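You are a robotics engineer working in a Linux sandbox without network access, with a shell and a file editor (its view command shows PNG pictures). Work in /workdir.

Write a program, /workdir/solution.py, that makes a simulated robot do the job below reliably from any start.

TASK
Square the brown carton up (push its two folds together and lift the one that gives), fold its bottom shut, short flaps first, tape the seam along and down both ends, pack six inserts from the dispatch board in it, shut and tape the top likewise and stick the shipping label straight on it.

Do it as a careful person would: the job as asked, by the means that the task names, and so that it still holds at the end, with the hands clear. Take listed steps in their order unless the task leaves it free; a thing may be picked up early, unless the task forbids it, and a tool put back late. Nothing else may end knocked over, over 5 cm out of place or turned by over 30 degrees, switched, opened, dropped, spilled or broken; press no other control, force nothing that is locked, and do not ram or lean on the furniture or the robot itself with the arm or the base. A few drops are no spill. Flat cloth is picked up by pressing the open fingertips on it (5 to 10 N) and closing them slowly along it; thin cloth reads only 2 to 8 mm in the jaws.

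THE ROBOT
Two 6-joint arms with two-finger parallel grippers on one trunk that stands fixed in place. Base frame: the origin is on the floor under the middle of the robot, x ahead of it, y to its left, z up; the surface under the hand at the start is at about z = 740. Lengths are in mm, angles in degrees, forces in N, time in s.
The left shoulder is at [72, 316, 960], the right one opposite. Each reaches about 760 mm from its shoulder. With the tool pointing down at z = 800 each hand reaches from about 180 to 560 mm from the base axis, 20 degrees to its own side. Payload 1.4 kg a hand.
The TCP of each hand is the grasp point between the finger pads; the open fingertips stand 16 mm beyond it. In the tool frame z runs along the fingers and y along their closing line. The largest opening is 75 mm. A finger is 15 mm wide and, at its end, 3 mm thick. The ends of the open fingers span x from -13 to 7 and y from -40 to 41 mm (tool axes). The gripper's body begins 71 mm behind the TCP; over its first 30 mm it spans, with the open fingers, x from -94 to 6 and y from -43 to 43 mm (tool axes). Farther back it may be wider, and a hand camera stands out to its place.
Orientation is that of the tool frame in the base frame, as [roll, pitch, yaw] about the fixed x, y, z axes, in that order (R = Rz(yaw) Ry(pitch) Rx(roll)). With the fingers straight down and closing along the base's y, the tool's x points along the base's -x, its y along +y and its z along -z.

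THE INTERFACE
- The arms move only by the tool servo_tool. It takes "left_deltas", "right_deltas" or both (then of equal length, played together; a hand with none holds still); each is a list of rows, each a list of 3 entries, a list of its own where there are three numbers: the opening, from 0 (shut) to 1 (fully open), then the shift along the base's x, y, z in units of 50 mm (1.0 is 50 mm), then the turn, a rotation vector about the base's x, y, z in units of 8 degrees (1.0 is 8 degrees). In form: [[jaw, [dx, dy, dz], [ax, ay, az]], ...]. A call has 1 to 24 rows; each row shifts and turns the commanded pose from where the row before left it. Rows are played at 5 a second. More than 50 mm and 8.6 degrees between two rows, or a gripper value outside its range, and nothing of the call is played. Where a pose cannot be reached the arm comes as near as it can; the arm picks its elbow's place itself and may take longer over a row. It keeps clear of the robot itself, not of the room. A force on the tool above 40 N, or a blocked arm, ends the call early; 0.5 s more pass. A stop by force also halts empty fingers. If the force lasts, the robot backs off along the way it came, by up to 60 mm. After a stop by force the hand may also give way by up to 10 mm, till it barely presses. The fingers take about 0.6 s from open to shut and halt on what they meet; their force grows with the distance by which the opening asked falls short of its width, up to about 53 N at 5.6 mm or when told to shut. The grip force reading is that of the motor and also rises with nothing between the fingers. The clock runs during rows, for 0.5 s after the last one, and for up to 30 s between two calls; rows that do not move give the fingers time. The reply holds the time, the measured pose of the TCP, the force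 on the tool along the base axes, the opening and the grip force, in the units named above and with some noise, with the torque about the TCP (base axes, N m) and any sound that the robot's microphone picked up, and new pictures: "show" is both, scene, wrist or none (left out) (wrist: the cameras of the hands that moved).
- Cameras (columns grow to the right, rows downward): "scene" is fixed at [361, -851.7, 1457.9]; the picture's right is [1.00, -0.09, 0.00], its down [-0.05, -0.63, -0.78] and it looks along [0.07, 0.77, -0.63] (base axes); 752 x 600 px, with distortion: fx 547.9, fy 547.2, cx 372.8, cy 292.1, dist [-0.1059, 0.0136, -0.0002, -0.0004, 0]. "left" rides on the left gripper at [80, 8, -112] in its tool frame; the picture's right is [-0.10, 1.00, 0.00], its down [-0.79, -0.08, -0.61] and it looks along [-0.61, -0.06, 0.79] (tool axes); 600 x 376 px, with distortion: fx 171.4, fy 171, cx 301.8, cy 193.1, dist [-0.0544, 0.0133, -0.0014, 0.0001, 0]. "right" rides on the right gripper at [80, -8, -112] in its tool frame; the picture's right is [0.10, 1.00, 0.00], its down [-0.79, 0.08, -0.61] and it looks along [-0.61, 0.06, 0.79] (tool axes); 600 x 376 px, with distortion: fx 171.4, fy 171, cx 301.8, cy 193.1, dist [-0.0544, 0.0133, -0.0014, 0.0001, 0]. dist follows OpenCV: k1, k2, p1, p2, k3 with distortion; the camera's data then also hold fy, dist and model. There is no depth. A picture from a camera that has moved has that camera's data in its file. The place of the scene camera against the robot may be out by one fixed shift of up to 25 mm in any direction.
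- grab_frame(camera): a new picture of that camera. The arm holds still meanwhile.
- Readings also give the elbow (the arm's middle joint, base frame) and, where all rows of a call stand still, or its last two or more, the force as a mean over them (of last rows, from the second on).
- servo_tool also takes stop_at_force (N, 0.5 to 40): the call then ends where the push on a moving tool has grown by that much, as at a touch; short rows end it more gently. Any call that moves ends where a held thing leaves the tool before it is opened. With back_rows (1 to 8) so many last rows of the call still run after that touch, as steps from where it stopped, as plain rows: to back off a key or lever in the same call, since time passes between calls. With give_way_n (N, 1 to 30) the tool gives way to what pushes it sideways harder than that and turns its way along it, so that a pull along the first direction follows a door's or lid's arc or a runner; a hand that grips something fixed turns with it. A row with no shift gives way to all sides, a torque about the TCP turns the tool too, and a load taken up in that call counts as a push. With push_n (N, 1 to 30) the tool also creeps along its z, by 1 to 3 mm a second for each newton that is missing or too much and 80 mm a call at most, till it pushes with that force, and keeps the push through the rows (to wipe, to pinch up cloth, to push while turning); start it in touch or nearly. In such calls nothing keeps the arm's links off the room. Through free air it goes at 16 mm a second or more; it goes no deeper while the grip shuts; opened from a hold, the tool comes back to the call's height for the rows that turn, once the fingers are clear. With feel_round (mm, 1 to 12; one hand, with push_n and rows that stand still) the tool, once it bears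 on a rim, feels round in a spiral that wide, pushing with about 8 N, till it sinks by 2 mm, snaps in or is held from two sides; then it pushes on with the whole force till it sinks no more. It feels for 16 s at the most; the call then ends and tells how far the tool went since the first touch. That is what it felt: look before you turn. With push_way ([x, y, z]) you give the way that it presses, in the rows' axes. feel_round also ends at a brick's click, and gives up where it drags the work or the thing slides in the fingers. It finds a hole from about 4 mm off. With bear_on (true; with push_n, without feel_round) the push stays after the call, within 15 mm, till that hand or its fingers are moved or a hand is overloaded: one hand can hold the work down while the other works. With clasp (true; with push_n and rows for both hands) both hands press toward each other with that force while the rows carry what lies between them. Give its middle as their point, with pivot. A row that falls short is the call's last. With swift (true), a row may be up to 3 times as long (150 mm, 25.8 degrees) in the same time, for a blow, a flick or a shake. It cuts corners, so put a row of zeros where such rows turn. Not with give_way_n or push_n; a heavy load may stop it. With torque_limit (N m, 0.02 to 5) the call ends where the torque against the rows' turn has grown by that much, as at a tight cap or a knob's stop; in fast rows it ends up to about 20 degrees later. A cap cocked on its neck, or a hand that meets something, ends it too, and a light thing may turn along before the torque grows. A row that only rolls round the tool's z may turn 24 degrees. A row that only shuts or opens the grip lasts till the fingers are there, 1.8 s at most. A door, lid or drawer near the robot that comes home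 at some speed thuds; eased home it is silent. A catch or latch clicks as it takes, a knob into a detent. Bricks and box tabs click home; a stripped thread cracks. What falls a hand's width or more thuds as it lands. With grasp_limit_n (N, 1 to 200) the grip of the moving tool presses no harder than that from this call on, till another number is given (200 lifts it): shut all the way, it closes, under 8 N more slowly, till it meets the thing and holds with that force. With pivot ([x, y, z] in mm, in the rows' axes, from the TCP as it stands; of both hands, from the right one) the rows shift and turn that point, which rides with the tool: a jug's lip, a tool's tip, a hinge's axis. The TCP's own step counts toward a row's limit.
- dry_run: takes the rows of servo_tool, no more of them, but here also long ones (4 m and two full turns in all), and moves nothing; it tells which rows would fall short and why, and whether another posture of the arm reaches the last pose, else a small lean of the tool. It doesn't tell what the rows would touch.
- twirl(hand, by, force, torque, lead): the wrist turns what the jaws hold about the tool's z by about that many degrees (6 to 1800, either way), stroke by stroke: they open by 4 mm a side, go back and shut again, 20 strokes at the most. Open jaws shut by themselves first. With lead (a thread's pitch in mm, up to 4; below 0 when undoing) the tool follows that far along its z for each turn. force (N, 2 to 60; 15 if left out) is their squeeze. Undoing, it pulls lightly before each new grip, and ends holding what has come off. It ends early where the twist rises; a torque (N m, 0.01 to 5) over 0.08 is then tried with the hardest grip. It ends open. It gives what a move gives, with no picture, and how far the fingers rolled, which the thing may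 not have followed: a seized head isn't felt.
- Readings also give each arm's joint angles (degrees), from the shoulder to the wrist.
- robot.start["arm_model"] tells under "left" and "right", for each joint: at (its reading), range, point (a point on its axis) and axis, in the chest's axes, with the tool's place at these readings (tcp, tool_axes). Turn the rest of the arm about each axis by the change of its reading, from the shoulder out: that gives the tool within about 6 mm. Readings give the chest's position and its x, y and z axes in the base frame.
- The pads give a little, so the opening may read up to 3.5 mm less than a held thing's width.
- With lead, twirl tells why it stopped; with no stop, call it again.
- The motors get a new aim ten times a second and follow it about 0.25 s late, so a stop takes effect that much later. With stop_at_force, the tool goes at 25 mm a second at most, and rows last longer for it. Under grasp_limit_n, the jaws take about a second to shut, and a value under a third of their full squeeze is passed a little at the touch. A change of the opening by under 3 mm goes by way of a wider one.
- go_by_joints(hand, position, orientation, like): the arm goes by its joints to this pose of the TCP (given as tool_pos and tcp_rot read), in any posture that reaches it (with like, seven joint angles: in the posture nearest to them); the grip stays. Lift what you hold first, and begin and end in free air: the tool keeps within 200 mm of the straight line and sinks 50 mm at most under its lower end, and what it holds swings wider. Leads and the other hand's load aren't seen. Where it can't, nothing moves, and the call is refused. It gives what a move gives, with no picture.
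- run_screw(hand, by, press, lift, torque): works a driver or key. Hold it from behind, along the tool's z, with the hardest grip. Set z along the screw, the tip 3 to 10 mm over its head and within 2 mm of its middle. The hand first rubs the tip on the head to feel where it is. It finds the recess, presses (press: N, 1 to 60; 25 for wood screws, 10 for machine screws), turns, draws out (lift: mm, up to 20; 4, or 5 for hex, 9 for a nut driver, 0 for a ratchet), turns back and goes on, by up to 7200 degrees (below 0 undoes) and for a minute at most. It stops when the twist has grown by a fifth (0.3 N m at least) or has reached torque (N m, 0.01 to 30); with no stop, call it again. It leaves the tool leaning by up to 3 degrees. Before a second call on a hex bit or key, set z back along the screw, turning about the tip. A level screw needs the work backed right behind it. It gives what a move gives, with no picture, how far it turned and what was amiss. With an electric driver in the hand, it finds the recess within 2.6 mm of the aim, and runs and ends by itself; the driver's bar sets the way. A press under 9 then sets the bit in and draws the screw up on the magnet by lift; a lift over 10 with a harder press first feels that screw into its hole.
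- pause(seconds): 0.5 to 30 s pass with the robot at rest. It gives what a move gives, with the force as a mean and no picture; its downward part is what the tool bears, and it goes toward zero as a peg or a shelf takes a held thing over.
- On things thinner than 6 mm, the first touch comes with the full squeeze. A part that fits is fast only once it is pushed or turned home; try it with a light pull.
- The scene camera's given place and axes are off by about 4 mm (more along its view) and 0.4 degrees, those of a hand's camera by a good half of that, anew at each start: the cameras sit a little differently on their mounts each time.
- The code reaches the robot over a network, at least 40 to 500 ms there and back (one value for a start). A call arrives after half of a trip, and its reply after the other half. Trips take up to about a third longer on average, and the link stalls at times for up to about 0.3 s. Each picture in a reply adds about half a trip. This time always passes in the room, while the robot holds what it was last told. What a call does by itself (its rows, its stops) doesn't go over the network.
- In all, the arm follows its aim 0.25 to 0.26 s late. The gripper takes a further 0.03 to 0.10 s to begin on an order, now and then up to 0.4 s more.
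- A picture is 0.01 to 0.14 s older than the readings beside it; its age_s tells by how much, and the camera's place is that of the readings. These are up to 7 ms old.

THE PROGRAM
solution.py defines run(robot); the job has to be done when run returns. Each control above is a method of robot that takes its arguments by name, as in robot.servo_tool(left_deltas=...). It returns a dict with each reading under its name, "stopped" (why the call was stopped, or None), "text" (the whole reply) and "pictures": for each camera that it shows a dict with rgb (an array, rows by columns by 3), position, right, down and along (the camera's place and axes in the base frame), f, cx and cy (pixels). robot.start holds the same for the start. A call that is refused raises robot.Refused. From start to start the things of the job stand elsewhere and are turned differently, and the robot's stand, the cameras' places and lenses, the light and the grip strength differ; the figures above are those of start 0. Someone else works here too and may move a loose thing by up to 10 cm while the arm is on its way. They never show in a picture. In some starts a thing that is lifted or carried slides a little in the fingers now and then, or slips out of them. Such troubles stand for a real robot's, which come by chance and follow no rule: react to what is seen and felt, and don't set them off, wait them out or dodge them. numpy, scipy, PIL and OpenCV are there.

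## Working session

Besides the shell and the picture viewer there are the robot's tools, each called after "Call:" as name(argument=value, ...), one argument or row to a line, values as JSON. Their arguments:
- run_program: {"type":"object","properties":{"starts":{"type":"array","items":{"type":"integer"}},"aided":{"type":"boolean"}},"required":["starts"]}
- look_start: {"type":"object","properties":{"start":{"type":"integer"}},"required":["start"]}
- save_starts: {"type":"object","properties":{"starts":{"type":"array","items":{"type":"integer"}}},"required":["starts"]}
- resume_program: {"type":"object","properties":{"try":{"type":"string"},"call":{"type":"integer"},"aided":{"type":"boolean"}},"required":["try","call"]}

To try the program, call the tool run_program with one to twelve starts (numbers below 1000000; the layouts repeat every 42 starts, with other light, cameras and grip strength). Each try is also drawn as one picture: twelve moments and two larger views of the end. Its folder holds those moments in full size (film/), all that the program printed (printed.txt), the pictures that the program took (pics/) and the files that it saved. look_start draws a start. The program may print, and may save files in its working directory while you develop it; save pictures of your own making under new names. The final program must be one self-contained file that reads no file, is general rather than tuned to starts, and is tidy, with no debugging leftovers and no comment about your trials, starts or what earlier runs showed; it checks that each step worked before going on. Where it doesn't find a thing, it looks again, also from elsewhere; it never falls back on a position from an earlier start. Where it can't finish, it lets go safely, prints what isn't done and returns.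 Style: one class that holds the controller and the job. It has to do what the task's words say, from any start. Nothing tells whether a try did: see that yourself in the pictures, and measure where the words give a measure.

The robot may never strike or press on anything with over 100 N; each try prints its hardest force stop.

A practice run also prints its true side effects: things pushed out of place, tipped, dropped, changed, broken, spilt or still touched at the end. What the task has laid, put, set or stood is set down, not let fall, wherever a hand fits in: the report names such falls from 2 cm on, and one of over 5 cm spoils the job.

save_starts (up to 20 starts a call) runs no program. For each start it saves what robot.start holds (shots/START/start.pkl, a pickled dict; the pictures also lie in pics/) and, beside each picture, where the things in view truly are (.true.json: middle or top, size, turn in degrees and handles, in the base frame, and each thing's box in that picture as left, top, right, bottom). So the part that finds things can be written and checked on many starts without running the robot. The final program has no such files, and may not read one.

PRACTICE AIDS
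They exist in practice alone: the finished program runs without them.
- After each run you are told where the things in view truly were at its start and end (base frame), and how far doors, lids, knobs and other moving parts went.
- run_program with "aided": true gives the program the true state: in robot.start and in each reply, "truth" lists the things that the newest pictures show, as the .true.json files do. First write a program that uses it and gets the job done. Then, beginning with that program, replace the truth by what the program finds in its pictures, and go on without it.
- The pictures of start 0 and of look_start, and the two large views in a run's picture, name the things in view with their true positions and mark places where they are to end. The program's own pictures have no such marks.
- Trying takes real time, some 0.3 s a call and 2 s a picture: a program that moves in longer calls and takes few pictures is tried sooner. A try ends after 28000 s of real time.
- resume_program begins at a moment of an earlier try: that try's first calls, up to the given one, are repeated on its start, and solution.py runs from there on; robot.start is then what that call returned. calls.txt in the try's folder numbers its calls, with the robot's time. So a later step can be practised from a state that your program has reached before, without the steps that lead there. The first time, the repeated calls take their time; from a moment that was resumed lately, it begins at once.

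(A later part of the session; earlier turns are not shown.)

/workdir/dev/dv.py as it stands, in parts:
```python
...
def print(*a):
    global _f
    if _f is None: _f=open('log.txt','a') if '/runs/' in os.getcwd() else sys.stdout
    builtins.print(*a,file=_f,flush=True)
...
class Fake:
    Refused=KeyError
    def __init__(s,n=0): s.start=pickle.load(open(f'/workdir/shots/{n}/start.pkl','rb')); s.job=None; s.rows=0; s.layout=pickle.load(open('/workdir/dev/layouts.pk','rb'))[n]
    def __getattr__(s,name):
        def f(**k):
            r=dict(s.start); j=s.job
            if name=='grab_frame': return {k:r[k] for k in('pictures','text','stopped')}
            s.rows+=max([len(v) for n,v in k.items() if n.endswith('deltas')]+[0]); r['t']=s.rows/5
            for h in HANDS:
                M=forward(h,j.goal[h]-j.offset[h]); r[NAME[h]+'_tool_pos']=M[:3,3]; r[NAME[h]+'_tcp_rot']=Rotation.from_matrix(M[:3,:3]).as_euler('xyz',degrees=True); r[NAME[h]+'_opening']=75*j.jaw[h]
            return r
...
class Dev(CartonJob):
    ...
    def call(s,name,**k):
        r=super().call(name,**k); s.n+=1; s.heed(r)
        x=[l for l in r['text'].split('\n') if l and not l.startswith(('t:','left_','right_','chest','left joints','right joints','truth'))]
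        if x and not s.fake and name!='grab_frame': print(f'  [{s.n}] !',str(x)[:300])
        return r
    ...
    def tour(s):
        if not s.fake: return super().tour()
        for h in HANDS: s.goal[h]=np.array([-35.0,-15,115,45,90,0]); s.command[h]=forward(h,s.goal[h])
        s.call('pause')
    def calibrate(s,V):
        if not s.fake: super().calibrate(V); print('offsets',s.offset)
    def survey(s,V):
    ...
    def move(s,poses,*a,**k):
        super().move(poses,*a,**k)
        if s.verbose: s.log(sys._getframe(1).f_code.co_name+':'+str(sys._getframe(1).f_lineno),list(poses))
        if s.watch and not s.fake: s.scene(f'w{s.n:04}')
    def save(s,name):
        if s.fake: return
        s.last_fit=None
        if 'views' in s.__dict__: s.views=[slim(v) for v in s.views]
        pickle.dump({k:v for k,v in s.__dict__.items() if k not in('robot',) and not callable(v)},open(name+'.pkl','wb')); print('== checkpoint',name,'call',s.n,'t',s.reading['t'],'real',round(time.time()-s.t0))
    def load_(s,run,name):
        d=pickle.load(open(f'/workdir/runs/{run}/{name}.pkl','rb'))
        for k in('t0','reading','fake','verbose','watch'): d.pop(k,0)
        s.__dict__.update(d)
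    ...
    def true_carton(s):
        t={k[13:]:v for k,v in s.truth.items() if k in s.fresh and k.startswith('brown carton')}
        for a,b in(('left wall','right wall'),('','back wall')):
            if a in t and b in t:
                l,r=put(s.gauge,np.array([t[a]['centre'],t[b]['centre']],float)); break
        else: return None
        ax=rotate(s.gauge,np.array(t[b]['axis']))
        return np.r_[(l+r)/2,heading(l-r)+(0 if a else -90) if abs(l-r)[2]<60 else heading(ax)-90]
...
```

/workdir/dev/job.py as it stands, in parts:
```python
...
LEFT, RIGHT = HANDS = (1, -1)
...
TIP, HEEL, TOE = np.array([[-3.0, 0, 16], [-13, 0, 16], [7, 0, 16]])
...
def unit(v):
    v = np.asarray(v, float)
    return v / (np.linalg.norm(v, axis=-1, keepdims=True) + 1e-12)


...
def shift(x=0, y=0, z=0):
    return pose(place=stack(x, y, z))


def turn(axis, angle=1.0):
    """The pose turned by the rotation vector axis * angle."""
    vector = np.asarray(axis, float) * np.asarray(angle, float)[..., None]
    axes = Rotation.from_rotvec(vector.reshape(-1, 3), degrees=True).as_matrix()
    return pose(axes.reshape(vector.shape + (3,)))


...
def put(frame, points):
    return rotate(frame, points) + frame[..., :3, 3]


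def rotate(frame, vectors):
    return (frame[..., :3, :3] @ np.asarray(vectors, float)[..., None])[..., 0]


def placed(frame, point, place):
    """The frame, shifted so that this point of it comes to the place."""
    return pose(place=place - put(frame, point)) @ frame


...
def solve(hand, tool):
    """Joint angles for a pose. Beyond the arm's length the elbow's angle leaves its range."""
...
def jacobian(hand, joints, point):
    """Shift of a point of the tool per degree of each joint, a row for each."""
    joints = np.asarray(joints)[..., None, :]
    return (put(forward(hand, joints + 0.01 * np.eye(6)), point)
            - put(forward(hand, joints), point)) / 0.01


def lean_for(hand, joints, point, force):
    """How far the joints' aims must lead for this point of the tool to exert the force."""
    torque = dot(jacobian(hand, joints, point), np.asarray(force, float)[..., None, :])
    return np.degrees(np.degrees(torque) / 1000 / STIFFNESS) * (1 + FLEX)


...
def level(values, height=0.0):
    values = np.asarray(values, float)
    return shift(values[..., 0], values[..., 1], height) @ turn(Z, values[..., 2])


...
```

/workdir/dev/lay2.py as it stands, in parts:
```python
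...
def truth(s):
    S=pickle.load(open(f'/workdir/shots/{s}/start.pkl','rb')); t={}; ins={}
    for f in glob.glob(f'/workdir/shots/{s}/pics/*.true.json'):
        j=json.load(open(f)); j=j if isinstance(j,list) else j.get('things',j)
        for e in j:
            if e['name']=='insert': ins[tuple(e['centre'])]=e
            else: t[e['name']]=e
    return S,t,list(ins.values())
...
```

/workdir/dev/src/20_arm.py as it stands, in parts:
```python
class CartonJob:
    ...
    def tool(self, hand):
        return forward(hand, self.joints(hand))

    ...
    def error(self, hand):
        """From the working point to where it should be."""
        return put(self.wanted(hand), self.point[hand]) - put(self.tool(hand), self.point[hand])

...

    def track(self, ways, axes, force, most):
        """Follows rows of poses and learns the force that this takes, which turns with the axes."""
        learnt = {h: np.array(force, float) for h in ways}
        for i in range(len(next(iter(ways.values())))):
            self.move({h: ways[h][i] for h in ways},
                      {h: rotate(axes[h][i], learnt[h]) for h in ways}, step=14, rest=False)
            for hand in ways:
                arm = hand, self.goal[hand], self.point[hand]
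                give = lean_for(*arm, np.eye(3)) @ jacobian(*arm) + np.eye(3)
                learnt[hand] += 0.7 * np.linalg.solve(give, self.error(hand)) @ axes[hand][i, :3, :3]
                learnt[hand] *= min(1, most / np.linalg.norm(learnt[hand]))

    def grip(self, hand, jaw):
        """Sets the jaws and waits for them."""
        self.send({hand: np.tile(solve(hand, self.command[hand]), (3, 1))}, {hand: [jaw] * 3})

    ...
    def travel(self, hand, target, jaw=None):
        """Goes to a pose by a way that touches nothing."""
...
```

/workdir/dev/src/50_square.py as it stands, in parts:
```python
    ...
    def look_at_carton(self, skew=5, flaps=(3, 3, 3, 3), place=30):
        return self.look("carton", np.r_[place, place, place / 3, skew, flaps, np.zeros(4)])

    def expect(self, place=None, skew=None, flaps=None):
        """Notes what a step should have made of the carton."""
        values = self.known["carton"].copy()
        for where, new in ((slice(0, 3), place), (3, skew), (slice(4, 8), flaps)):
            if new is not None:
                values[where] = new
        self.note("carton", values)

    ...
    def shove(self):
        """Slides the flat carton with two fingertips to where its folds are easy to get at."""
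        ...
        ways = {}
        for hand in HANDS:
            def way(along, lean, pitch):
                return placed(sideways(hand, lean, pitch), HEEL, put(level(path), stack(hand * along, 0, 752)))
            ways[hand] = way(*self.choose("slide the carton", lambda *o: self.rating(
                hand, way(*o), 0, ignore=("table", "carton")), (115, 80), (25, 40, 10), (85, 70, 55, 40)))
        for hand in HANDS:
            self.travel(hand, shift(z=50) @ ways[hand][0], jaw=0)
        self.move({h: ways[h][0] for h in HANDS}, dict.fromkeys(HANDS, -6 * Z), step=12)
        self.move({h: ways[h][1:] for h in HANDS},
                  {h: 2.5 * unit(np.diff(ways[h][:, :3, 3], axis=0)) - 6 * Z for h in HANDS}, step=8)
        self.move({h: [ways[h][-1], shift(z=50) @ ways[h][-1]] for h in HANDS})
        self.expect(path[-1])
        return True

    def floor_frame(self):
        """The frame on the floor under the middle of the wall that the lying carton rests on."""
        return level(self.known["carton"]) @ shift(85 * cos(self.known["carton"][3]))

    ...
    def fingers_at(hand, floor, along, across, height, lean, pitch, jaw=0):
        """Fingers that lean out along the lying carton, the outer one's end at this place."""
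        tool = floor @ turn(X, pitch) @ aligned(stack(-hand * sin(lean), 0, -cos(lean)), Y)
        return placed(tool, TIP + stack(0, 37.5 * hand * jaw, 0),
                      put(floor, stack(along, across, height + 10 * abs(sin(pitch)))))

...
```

```bash
cd /workdir && python3 - <<'E'
p='dev/src/20_arm.py'; s=open(p).read()
a=s.index('    def track('); b=s.index('    def grip(')
s=s[:a]+'''    def track(self, ways, axes, force, most, free=(1, 1, 1)):
        """Follows rows of poses and learns the force that this takes, along the free ones of these axes."""
        learnt = {h: np.array(force, float) for h in ways}
        for i in range(len(next(iter(ways.values())))):
            self.move({h: ways[h][i] for h in ways},
                      {h: rotate(axes[h][i], learnt[h]) for h in ways}, step=14, rest=False)
            for hand in ways:
                arm, along = (hand, self.goal[hand], self.point[hand]), axes[hand][i, :3, :3].T
                give = lean_for(*arm, along) @ jacobian(*arm) @ along.T + np.eye(3)
                learnt[hand] += 0.7 * np.linalg.solve(give, along @ self.error(hand) * free) * free
                learnt[hand] *= np.where(free, most / max(most, np.linalg.norm(learnt[hand] * free)), 1)

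'''+s[b:]
open(p,'w').write(s)
p='dev/src/50_square.py'; s=open(p).read()
a=s.index('        self.move({h: ways[h][0] for h in HANDS}, dict'); b=s.index('        self.expect(path[-1])')
s=s[:a]+'''        self.move({h: ways[h][0] for h in HANDS}, step=12)
        self.track({h: ways[h][np.r_[0:7, 6, 6]] for h in HANDS}, dict.fromkeys(HANDS, level(np.zeros((9, 3)))),
                   -4 * Z, 7, free=(1, 1, 0))
        self.move({h: [ways[h][-1], shift(z=50) @ ways[h][-1]] for h in HANDS})
'''+s[b:]
open(p,'w').write(s)
E
cat > solution.py <<'E'
import sys; sys.path.insert(0,'/workdir/dev')
from dv import *
@guarded
def run(c):
    V=c.tour(); c.calibrate(V); c.survey(V); c.save('surveyed'); c.verbose=True
    if c.shove(): c.look_at_carton(skew=0, flaps=np.zeros(4))
    c.save('shoved'); c.verbose=False
    floor=c.floor_frame(); inw=floor[:3,0]; first=True
    for lL,lR,pR in [(35,8,0),(35,22,0),(35,-8,0),(50,8,0),(20,8,0),(35,8,-35),(35,-8,-40),(50,22,0)]:
        L=lambda out,z: c.fingers_at(LEFT,floor,120+out,0,z,lL,0)
        R=lambda out,z: c.fingers_at(RIGHT,floor,-290-out,0,z,lR,pR)
        (c.travel(LEFT,L(10,810),0),c.travel(RIGHT,R(10,810),0)) if first else c.move({LEFT:L(18,790),RIGHT:R(18,790)}); first=False
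        c.move({LEFT:L(18,740),RIGHT:R(18,740)},step=12)
        c.move({LEFT:[L(18,740),L(3,740)],RIGHT:[R(18,740),R(3,740)]},{h:[-2*Z,-2*Z-3*h*inw] for h in HANDS},step=4)
        P=lambda h: put(c.tool(h),TIP)
        d0=np.linalg.norm(P(LEFT)-P(RIGHT)); o=f'{lL,lR,pR} d0 {d0:.1f} z {P(LEFT)[2]:.1f} {P(RIGHT)[2]:.1f}:'
        for F in (4,7,10,14,18):
            u=unit(inw*410-60*Z)
            c.move({LEFT:L(3,740),RIGHT:R(-1,800)},{LEFT:-2*Z-F*u,RIGHT:F*u+.6*Z},step=10)
            if c.fake: continue
            c.call('grab_frame',camera='scene'); a=[v['now'] for k,v in c.truth.items() if k in c.fresh and k.endswith(('left wall','right wall'))]
            d=np.linalg.norm(P(LEFT)-P(RIGHT))-d0; o+=f' F{F} {d:.1f} z{P(RIGHT)[2]:.0f} a{a[:1]}'
            if a and a[0]>12: break
        print(o)
        c.move({LEFT:L(3,740),RIGHT:R(-1,800)},{LEFT:-2*Z-3*u,RIGHT:3*u+.6*Z},step=10)
        c.move({LEFT:L(3,740),RIGHT:R(3,740)},{LEFT:-2*Z-3*inw,RIGHT:3*inw},step=10)
        c.move({LEFT:[L(18,740),L(18,800)],RIGHT:[R(18,740),R(18,800)]})
E
bash dev/fake 21| tail -2
```

```text
(35, -8, -40) d0 416.0 z 740.0 746.4:
(50, 22, 0) d0 416.0 z 740.0 740.0:
```

Call:
run_program(
  starts=[21],
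  aided=true,
)

```text
start 21: the program ran to its end; ended at 397 s after 188 calls; force stops 0; side effects: none; picture: runs/037_start21/film.png
truly, at the start (base frame, mm): insert middle [332.0, 259.0, 765.0], turned 91.0 degrees; brown carton inside top [428.0, 14.0, 828.0], turned -116.0 degrees; insert middle [532.0, 349.0, 765.0], turned 90.0 degrees; insert middle [433.0, 263.0, 765.0], turned 92.0 degrees; insert middle [535.0, 267.0, 765.0], turned 93.0 degrees; insert middle [328.0, 341.0, 765.0], turned 93.0 degrees; insert middle [430.0, 345.0, 765.0], turned 94.0 degrees; shipping label middle [495.0, -529.0, 823.0], turned -91.0 degrees; brown carton back bottom flap middle [308.0, -117.0, 752.0], turned to 0.0 degrees (shut 90.0, open 0.0); brown carton front bottom flap middle [383.0, 36.0, 742.0], turned to 0.0 degrees (shut 90.0, open 0.0); brown carton right bottom flap middle [296.0, -150.0, 745.0], turned to -0.0 degrees (shut 90.0, open 0.0); brown carton left bottom flap middle [402.0, 65.0, 749.0], turned to 0.0 degrees (shut 90.0, open 0.0); brown carton back wall middle [393.0, -158.0, 752.0], turned to 178.0 degrees (shut 90.0, open 0.0); dispatch board middle [436.0, 304.0, 744.0], turned 92.0 degrees; brown carton right wall middle [377.0, -190.0, 745.0], turned to 2.0 degrees (shut 90.0, open 0.0); brown carton left wall middle [483.0, 26.0, 749.0], turned to 2.0 degrees (shut 90.0, open 0.0)
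truly, at the end (base frame, mm): insert middle [332.0, 259.0, 765.0], turned 91.0 degrees; brown carton inside top [396.0, 45.0, 828.0], turned -93.0 degrees; insert middle [532.0, 349.0, 765.0], turned 90.0 degrees; insert middle [447.0, 277.0, 765.0], turned 93.0 degrees; insert middle [536.0, 265.0, 765.0], turned 93.0 degrees; insert middle [328.0, 341.0, 765.0], turned 93.0 degrees; insert middle [430.0, 345.0, 765.0], turned 94.0 degrees; shipping label middle [495.0, -529.0, 823.0], turned -91.0 degrees; brown carton left wall middle [442.0, 78.0, 749.0], turned to 2.0 degrees (shut 90.0, open 0.0); blue tape gun middle [456.0, -389.0, 777.0], turned 1.0 degrees; brown carton right wall middle [429.0, -162.0, 745.0], turned to 2.0 degrees (shut 90.0, open 0.0); dispatch board middle [436.0, 304.0, 744.0], turned 92.0 degrees; brown carton left bottom flap middle [353.0, 83.0, 749.0], turned to 0.0 degrees (shut 90.0, open 0.0); brown carton left top flap middle [532.0, 72.0, 749.0], turned to -0.0 degrees (shut 90.0, open 0.0); brown carton right bottom flap middle [339.0, -157.0, 745.0], turned to -0.0 degrees (shut 90.0, open 0.0); brown carton back wall middle [431.0, -127.0, 752.0], turned to 178.0 degrees (shut 90.0, open 0.0)
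truly, parts that move: brown carton back bottom flap turns from 90 (shut) to 0 (open) degrees: 0 at the start, 0 to 0 on the way, 0 at the end; brown carton front bottom flap turns from 90 (shut) to 0 (open) degrees: 0 at the start, 0 to 0 on the way, 0 at the end; brown carton right bottom flap turns from 90 (shut) to 0 (open) degrees: -0 at the start, -0 to 0.1 on the way, -0 at the end; brown carton left bottom flap turns from 90 (shut) to 0 (open) degrees: 0 at the start, 0 to 0 on the way, 0 at the end; brown carton back wall turns from 90 (shut) to 0 (open) degrees: 178 at the start, 157.2 to 178 on the way, 178 at the end; brown carton right wall turns from 90 (shut) to 0 (open) degrees: 2 at the start, 2 to 22.8 on the way, 2 at the end; brown carton left wall turns from 90 (shut) to 0 (open) degrees: 2 at the start, 2 to 22.8 on the way, 2 at the end; brown carton right top flap turns from 90 (shut) to 0 (open) degrees: -0 at the start, -0 to 0.1 on the way, 0 at the end
```

```bash
cd /workdir && bash dev/lg
```

```text
# 037_start21
offsets {1: array([-1.6, 0.6, 0.3, 4.9, -0.6, -1.3]), -1: array([1.5, 0.5, 0.3, 1.3, 0.2, 2])}
 found table edge [220.1 0 1.9] 0.42
 found leaflet [659.8 -86.9 4.8] 0.6
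 found carton [417.3 -74.2 65.2 2.2] 0.46
 found taping board [448.4 -449.6 -89.3] 0.49
 found gun [451.2 -378.6 2.5] 0.59
 found label [494.1 -518.5 -89.4] 0.68
 found dispatch board [412.1 313.7 -86.3] 0.59
 found insert 1 [304.9 348 -85.3] 0.56
 found insert 2 [406.7 354.5 -84.2] 0.65
 found insert 3 [508.1 360.9 -88] 0.63
 found insert 4 [310.1 266.3 -87.1] 0.68
 found insert 5 [411.9 272.5 -87] 0.7
 found insert 6 [513.4 279 -85] 0.64
gauge [-15.3 -3.1] 1.58 residual [-0.1 0.8 0.2 -1.2 -0.1 -0.4 -0.1 0.7]
== checkpoint surveyed call 55 t 131.8 real 253
 shove [417.3 -74.2 65.2] [417.5 -40.5 89.8] -0.8390635828765198 49.31468996867045
 choose slide the carton [115 25 85] 1.06
 choose slide the carton [115 25 70] 1.04
[58] shove:933 t=170 | l p[464.7 36 755.7] e[1.3 3.3 -7.9] F[0 0 0] o0 | r p[362.3 -189.4 750] e[8.3 1.7 -2] F[0 0 0] o0
[59] track:428 t=171 | l p[465.2 36 754.3] e[0.8 3.3 -6.5] F[0 0 -4] o0 | r p[362.5 -189 750.1] e[8.1 1.3 -2.1] F[0 0 -4] o0
[60] track:428 t=172 | l p[460.4 41.9 755.1] e[-2 6.1 -7.3] F[0 0.3 -4] o0 | r p[370.2 -188.4 749.9] e[7.9 3.2 -1.9] F[1.1 0.4 -4] o0
[61] track:428 t=173 | l p[449.1 54.8 750.5] e[1.4 1.5 -2.7] F[-0.2 1 -4] o0 | r p[391.1 -183.7 753.3] e[-5.1 1.4 -5.2] F[2.3 1 -4] o0
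[62] track:428 t=174 | l p[444.3 60.2 751] e[-1.7 3.7 -3.2] F[-0.1 1.1 -4] o0 | r p[400.2 -180.3 753.9] e[-6.2 1.6 -5.9] F[1.6 1 -4] o0
[63] track:428 t=176 | l p[437.1 65.4 751] e[-2.6 5.7 -3.3] F[-0.2 1.5 -4] o0 | r p[407.8 -176.7 753.6] e[-5.6 2.1 -5.6] F[0.8 1 -4] o0
[64] track:428 t=177 | l p[428.3 71 751.1] e[-1.9 6.6 -3.4] F[-0.5 2.1 -4] o0 | r p[416.3 -172 753.7] e[-6 2.1 -5.7] F[0.1 1.2 -4] o0
[65] track:428 t=178 | l p[419.1 76.5 751.4] e[-0.9 7 -3.6] F[-0.7 2.8 -4] o0 | r p[423.3 -165.9 753.4] e[-4.6 1.4 -5.3] F[-0.6 1.3 -4] o0
[66] track:428 t=179 | l p[418.7 76.7 750.9] e[-0.5 6.8 -3.1] F[-0.8 3.6 -4] o0 | r p[423.4 -165.8 753.5] e[-4.8 1.2 -5.4] F[-1.2 1.3 -4] o0
[67] track:428 t=180 | l p[418 76.8 750.7] e[0.2 6.7 -2.9] F[-0.9 4.4 -4] o0 | r p[423.7 -165.3 753.5] e[-5 0.7 -5.5] F[-1.8 1.3 -4] o0
[68] shove:936 t=183 | l p[418.2 78.2 793.9] e[-0.1 5.4 3.9] F[0 0 0] o0 | r p[422.2 -166.6 797.4] e[-3.6 2.1 0.6] F[0 0 0] o0
 look carton [419.8 -43.7 88.4 2.2 0 0 0 0 0 0 0 0] 0.36
 look wide carton [419.8 -43.7 88.4 2.2 0 0 0 0 0 0 0 0] 0.36
 look carton [420 -44.2 88.1 2.2 0 0 0 0 0 0 0 0] 0.42
 look wide carton [419.7 -44.2 88.2 2.2 0 0 0 0 0 0 0 0] 0.42
 true [421.4 -42 747 88.5] bW=178 lW=2 rW=2 tilt False
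== checkpoint shoved call 77 t 202.0 real 371
(35, 8, 0) d0 409.3 z 738.4 739.5: F4 -0.3 z797 a[2.0] F7 -0.0 z799 a[2.0] F10 0.9 z800 a[2.0] F14 1.8 z800 a[2.0] F18 2.6 z800 a[2.0]
(35, 22, 0) d0 408.5 z 738.4 741.3: F4 -0.2 z800 a[2.0] F7 0.5 z800 a[2.0] F10 0.9 z800 a[2.0] F14 1.6 z799 a[2.0] F18 2.7 z800 a[2.0]
(35, -8, 0) d0 412.6 z 739.3 740.5: F4 -0.9 z796 a[2.0] F7 -0.9 z796 a[2.0] F10 0.2 z797 a[2.0] F14 1.0 z797 a[2.0] F18 -5.8 z801 a[22.8]
(50, 8, 0) d0 402.3 z 758.3 740.6: F4 -12.7 z799 a[4.8] F7 -43.8 z802 a[4.8] F10 -70.7 z807 a[4.8] F14 -105.2 z812 a[4.8] F18 -137.1 z819 a[4.8]
(20, 8, 0) d0 410.0 z 737.8 740.7: F4 -1.3 z798 a[9.6] F7 -2.1 z802 a[13.8]
(35, 8, -35) d0 428.4 z 738.6 742.1: F4 -20.0 z806 a[9.8] F7 -22.2 z806 a[16.0]
(35, -8, -40) d0 416.1 z 740.0 745.0: F4 -3.2 z809 a[11.8] F7 -5.5 z809 a[18.3]
(50, 22, 0) d0 405.0 z 758.7 744.2: F4 -11.5 z804 a[4.6] F7 -41.7 z810 a[4.6] F10 -68.5 z816 a[4.6] F14 -98.2 z823 a[4.6] F18 -127.1 z831 a[4.6]
```

```bash
cd /workdir && cat > solution.py <<'E'
import sys; sys.path.insert(0,'/workdir/dev')
from dv import *
@guarded
def run(c):
    if c.fake: c.tour(); c.survey(0); c.shove()
    else: c.load_('037_start21','shoved')
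    floor=shift(0,-10)@c.floor_frame(); inw=floor[:3,0]; first=True
    for lL,lR,pR,yR in [(38,20,-29,15),(20,-8,0,0),(38,-8,0,0),(28,-8,0,0),(38,-20,0,0),(8,-8,0,0),(38,-8,-30,0),(38,8,0,0),(38,20,-29,15)]:
        L=lambda out,z: c.fingers_at(LEFT,floor,120+out,0,z,lL,0)
        def R(out,z):
            M=c.fingers_at(RIGHT,floor,-290-out,0,z,lR,pR); return placed(turn(Z,yR)@M,TIP,put(M,TIP))
        (c.travel(LEFT,L(10,810),0),c.travel(RIGHT,R(10,810),0)) if first else c.move({LEFT:L(20,790),RIGHT:R(20,790)}); first=False
        c.move({LEFT:L(20,740),RIGHT:R(20,740)},step=12)
        c.move({LEFT:[L(20,740),L(3,740)],RIGHT:[R(20,740),R(3,740)]},{h:[-2*Z,-2*Z-3*h*inw] for h in HANDS},step=4)
        P=lambda h: put(c.tool(h),TIP)
        d0=np.linalg.norm(P(LEFT)-P(RIGHT)); o=f'{lL,lR,pR,yR} d0 {d0:.1f} z {P(LEFT)[2]:.1f} {P(RIGHT)[2]:.1f}:'
        for F in (4,8,11,14,17,20,24):
            u=unit(inw*410-20*Z)
            c.move({LEFT:L(3,740),RIGHT:R(3,760)},{LEFT:-2*Z-F*u,RIGHT:F*u+.6*Z},step=10)
            if c.fake: continue
            c.call('grab_frame',camera='scene'); a=[v['now'] for k,v in c.truth.items() if k in c.fresh and k.endswith(('left wall','right wall'))]
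            d=np.linalg.norm(P(LEFT)-P(RIGHT))-d0; o+=f' F{F} {d:.0f} z{P(RIGHT)[2]:.0f} a{a[:1]}'
            if a and a[0]>5 or d<-12: break
        print(o)
        c.move({LEFT:L(3,740),RIGHT:R(3,745)},{LEFT:-2*Z-2*inw,RIGHT:2*inw},step=10)
        c.move({LEFT:[L(20,740),L(20,800)],RIGHT:[R(20,740),R(20,800)]}); c.call('pause',seconds=25)
E
bash dev/fake 21| tail -2
```

```text
(38, 8, 0, 0) d0 416.0 z 740.0 740.0:
(38, 20, -29, 15) d0 416.0 z 740.0 744.8:
```

Call:
resume_program(
  try="037_start21",
  call=77,
  aided=true,
)

```text
start 21: the program ran to its end; ended at 649 s after 147 calls; force stops 0; side effects: none; picture: runs/038_start21/film.png
truly, at the start (base frame, mm): insert middle [332.0, 259.0, 765.0], turned 91.0 degrees; brown carton inside top [428.0, 14.0, 828.0], turned -116.0 degrees; insert middle [532.0, 349.0, 765.0], turned 90.0 degrees; insert middle [433.0, 263.0, 765.0], turned 92.0 degrees; insert middle [535.0, 267.0, 765.0], turned 93.0 degrees; insert middle [328.0, 341.0, 765.0], turned 93.0 degrees; insert middle [430.0, 345.0, 765.0], turned 94.0 degrees; shipping label middle [495.0, -529.0, 823.0], turned -91.0 degrees; brown carton back bottom flap middle [308.0, -117.0, 752.0], turned to 0.0 degrees (shut 90.0, open 0.0); brown carton front bottom flap middle [383.0, 36.0, 742.0], turned to 0.0 degrees (shut 90.0, open 0.0); brown carton right bottom flap middle [296.0, -150.0, 745.0], turned to -0.0 degrees (shut 90.0, open 0.0); brown carton left bottom flap middle [402.0, 65.0, 749.0], turned to 0.0 degrees (shut 90.0, open 0.0); brown carton back wall middle [393.0, -158.0, 752.0], turned to 178.0 degrees (shut 90.0, open 0.0); dispatch board middle [436.0, 304.0, 744.0], turned 92.0 degrees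; brown carton right wall middle [377.0, -190.0, 745.0], turned to 2.0 degrees (shut 90.0, open 0.0); brown carton left wall middle [483.0, 26.0, 749.0], turned to 2.0 degrees (shut 90.0, open 0.0)
truly, at the end (base frame, mm): insert middle [332.0, 259.0, 765.0], turned 91.0 degrees; brown carton inside top [399.0, 23.0, 828.0], turned -93.0 degrees; insert middle [532.0, 349.0, 765.0], turned 90.0 degrees; insert middle [433.0, 263.0, 765.0], turned 92.0 degrees; insert middle [535.0, 267.0, 765.0], turned 93.0 degrees; insert middle [328.0, 341.0, 765.0], turned 93.0 degrees; insert middle [430.0, 345.0, 765.0], turned 94.0 degrees; shipping label middle [495.0, -529.0, 823.0], turned -91.0 degrees; blue tape gun middle [456.0, -389.0, 777.0], turned 1.0 degrees; brown carton left wall middle [446.0, 56.0, 749.0], turned to 2.0 degrees (shut 90.0, open 0.0); brown carton right wall middle [433.0, -184.0, 745.0], turned to 2.0 degrees (shut 90.0, open 0.0); dispatch board middle [436.0, 304.0, 744.0], turned 92.0 degrees; brown carton left bottom flap middle [356.0, 61.0, 749.0], turned to 0.0 degrees (shut 90.0, open 0.0); brown carton right bottom flap middle [343.0, -179.0, 745.0], turned to -0.0 degrees (shut 90.0, open 0.0); brown carton left top flap middle [536.0, 51.0, 749.0], turned to 0.0 degrees (shut 90.0, open 0.0); brown carton back wall middle [435.0, -149.0, 752.0], turned to 178.0 degrees (shut 90.0, open 0.0)
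truly, parts that move: brown carton back bottom flap turns from 90 (shut) to 0 (open) degrees: 0 at the start, 0 to 0.1 on the way, 0.1 at the end; brown carton front bottom flap turns from 90 (shut) to 0 (open) degrees: 0 at the start, 0 to 0 on the way, 0 at the end; brown carton right bottom flap turns from 90 (shut) to 0 (open) degrees: -0 at the start, -0 to 0.1 on the way, -0 at the end; brown carton left bottom flap turns from 90 (shut) to 0 (open) degrees: 0 at the start, 0 to 0 on the way, 0 at the end; brown carton back wall turns from 90 (shut) to 0 (open) degrees: 178 at the start, 170 to 178 on the way, 178 at the end; brown carton right wall turns from 90 (shut) to 0 (open) degrees: 2 at the start, 2 to 10 on the way, 2 at the end; brown carton left wall turns from 90 (shut) to 0 (open) degrees: 2 at the start, 2 to 10 on the way, 2 at the end; brown carton right top flap turns from 90 (shut) to 0 (open) degrees: -0 at the start, -0 to 0.1 on the way, 0 at the end
```

```bash
cd /workdir && bash dev/lg
```

```text
# 038_start21
(38, 20, -29, 15) d0 413.9 z 738.5 741.7: F4 -4 z762 a[2.0] F8 -4 z763 a[2.0] F11 -5 z763 a[8.1]
(20, -8, 0, 0) d0 412.7 z 737.7 740.9: F4 -0 z755 a[2.0] F8 1 z756 a[2.0] F11 2 z756 a[2.0] F14 3 z757 a[2.0] F17 3 z757 a[7.2]
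(38, -8, 0, 0) d0 412.5 z 738.3 740.7: F4 -0 z756 a[2.0] F8 0 z757 a[2.0] F11 1 z757 a[2.0] F14 2 z758 a[2.0] F17 1 z758 a[7.6]
(28, -8, 0, 0) d0 422.7 z 737.6 739.9: F4 -11 z756 a[2.0] F8 -10 z757 a[2.0] F11 -9 z758 a[2.0] F14 -8 z759 a[2.0] F17 -8 z759 a[2.0] F20 -8 z760 a[7.8]
(38, -20, 0, 0) d0 416.0 z 738.4 738.9: F4 -0 z756 a[2.0] F8 0 z756 a[2.0] F11 1 z757 a[2.0] F14 1 z758 a[7.9]
(8, -8, 0, 0) d0 412.8 z 738.0 740.5: F4 0 z756 a[2.0] F8 2 z757 a[2.0] F11 2 z757 a[2.0] F14 3 z758 a[2.0] F17 5 z758 a[2.0] F20 6 z759 a[2.0] F24 7 z759 a[7.9]
(38, -8, -30, 0) d0 411.6 z 738.5 745.2: F4 0 z764 a[2.0] F8 1 z765 a[2.0] F11 1 z765 a[2.0] F14 2 z765 a[2.0] F17 2 z765 a[8.2]
(38, 8, 0, 0) d0 409.3 z 738.8 739.0: F4 -0 z758 a[2.0] F8 1 z759 a[2.0] F11 1 z759 a[2.0] F14 2 z759 a[2.0] F17 2 z759 a[2.0] F20 3 z759 a[2.0] F24 2 z759 a[9.0]
(38, 20, -29, 15) d0 409.5 z 738.7 742.7: F4 0 z765 a[2.0] F8 1 z765 a[2.0] F11 1 z765 a[3.5] F14 -0 z767 a[10.0]
```

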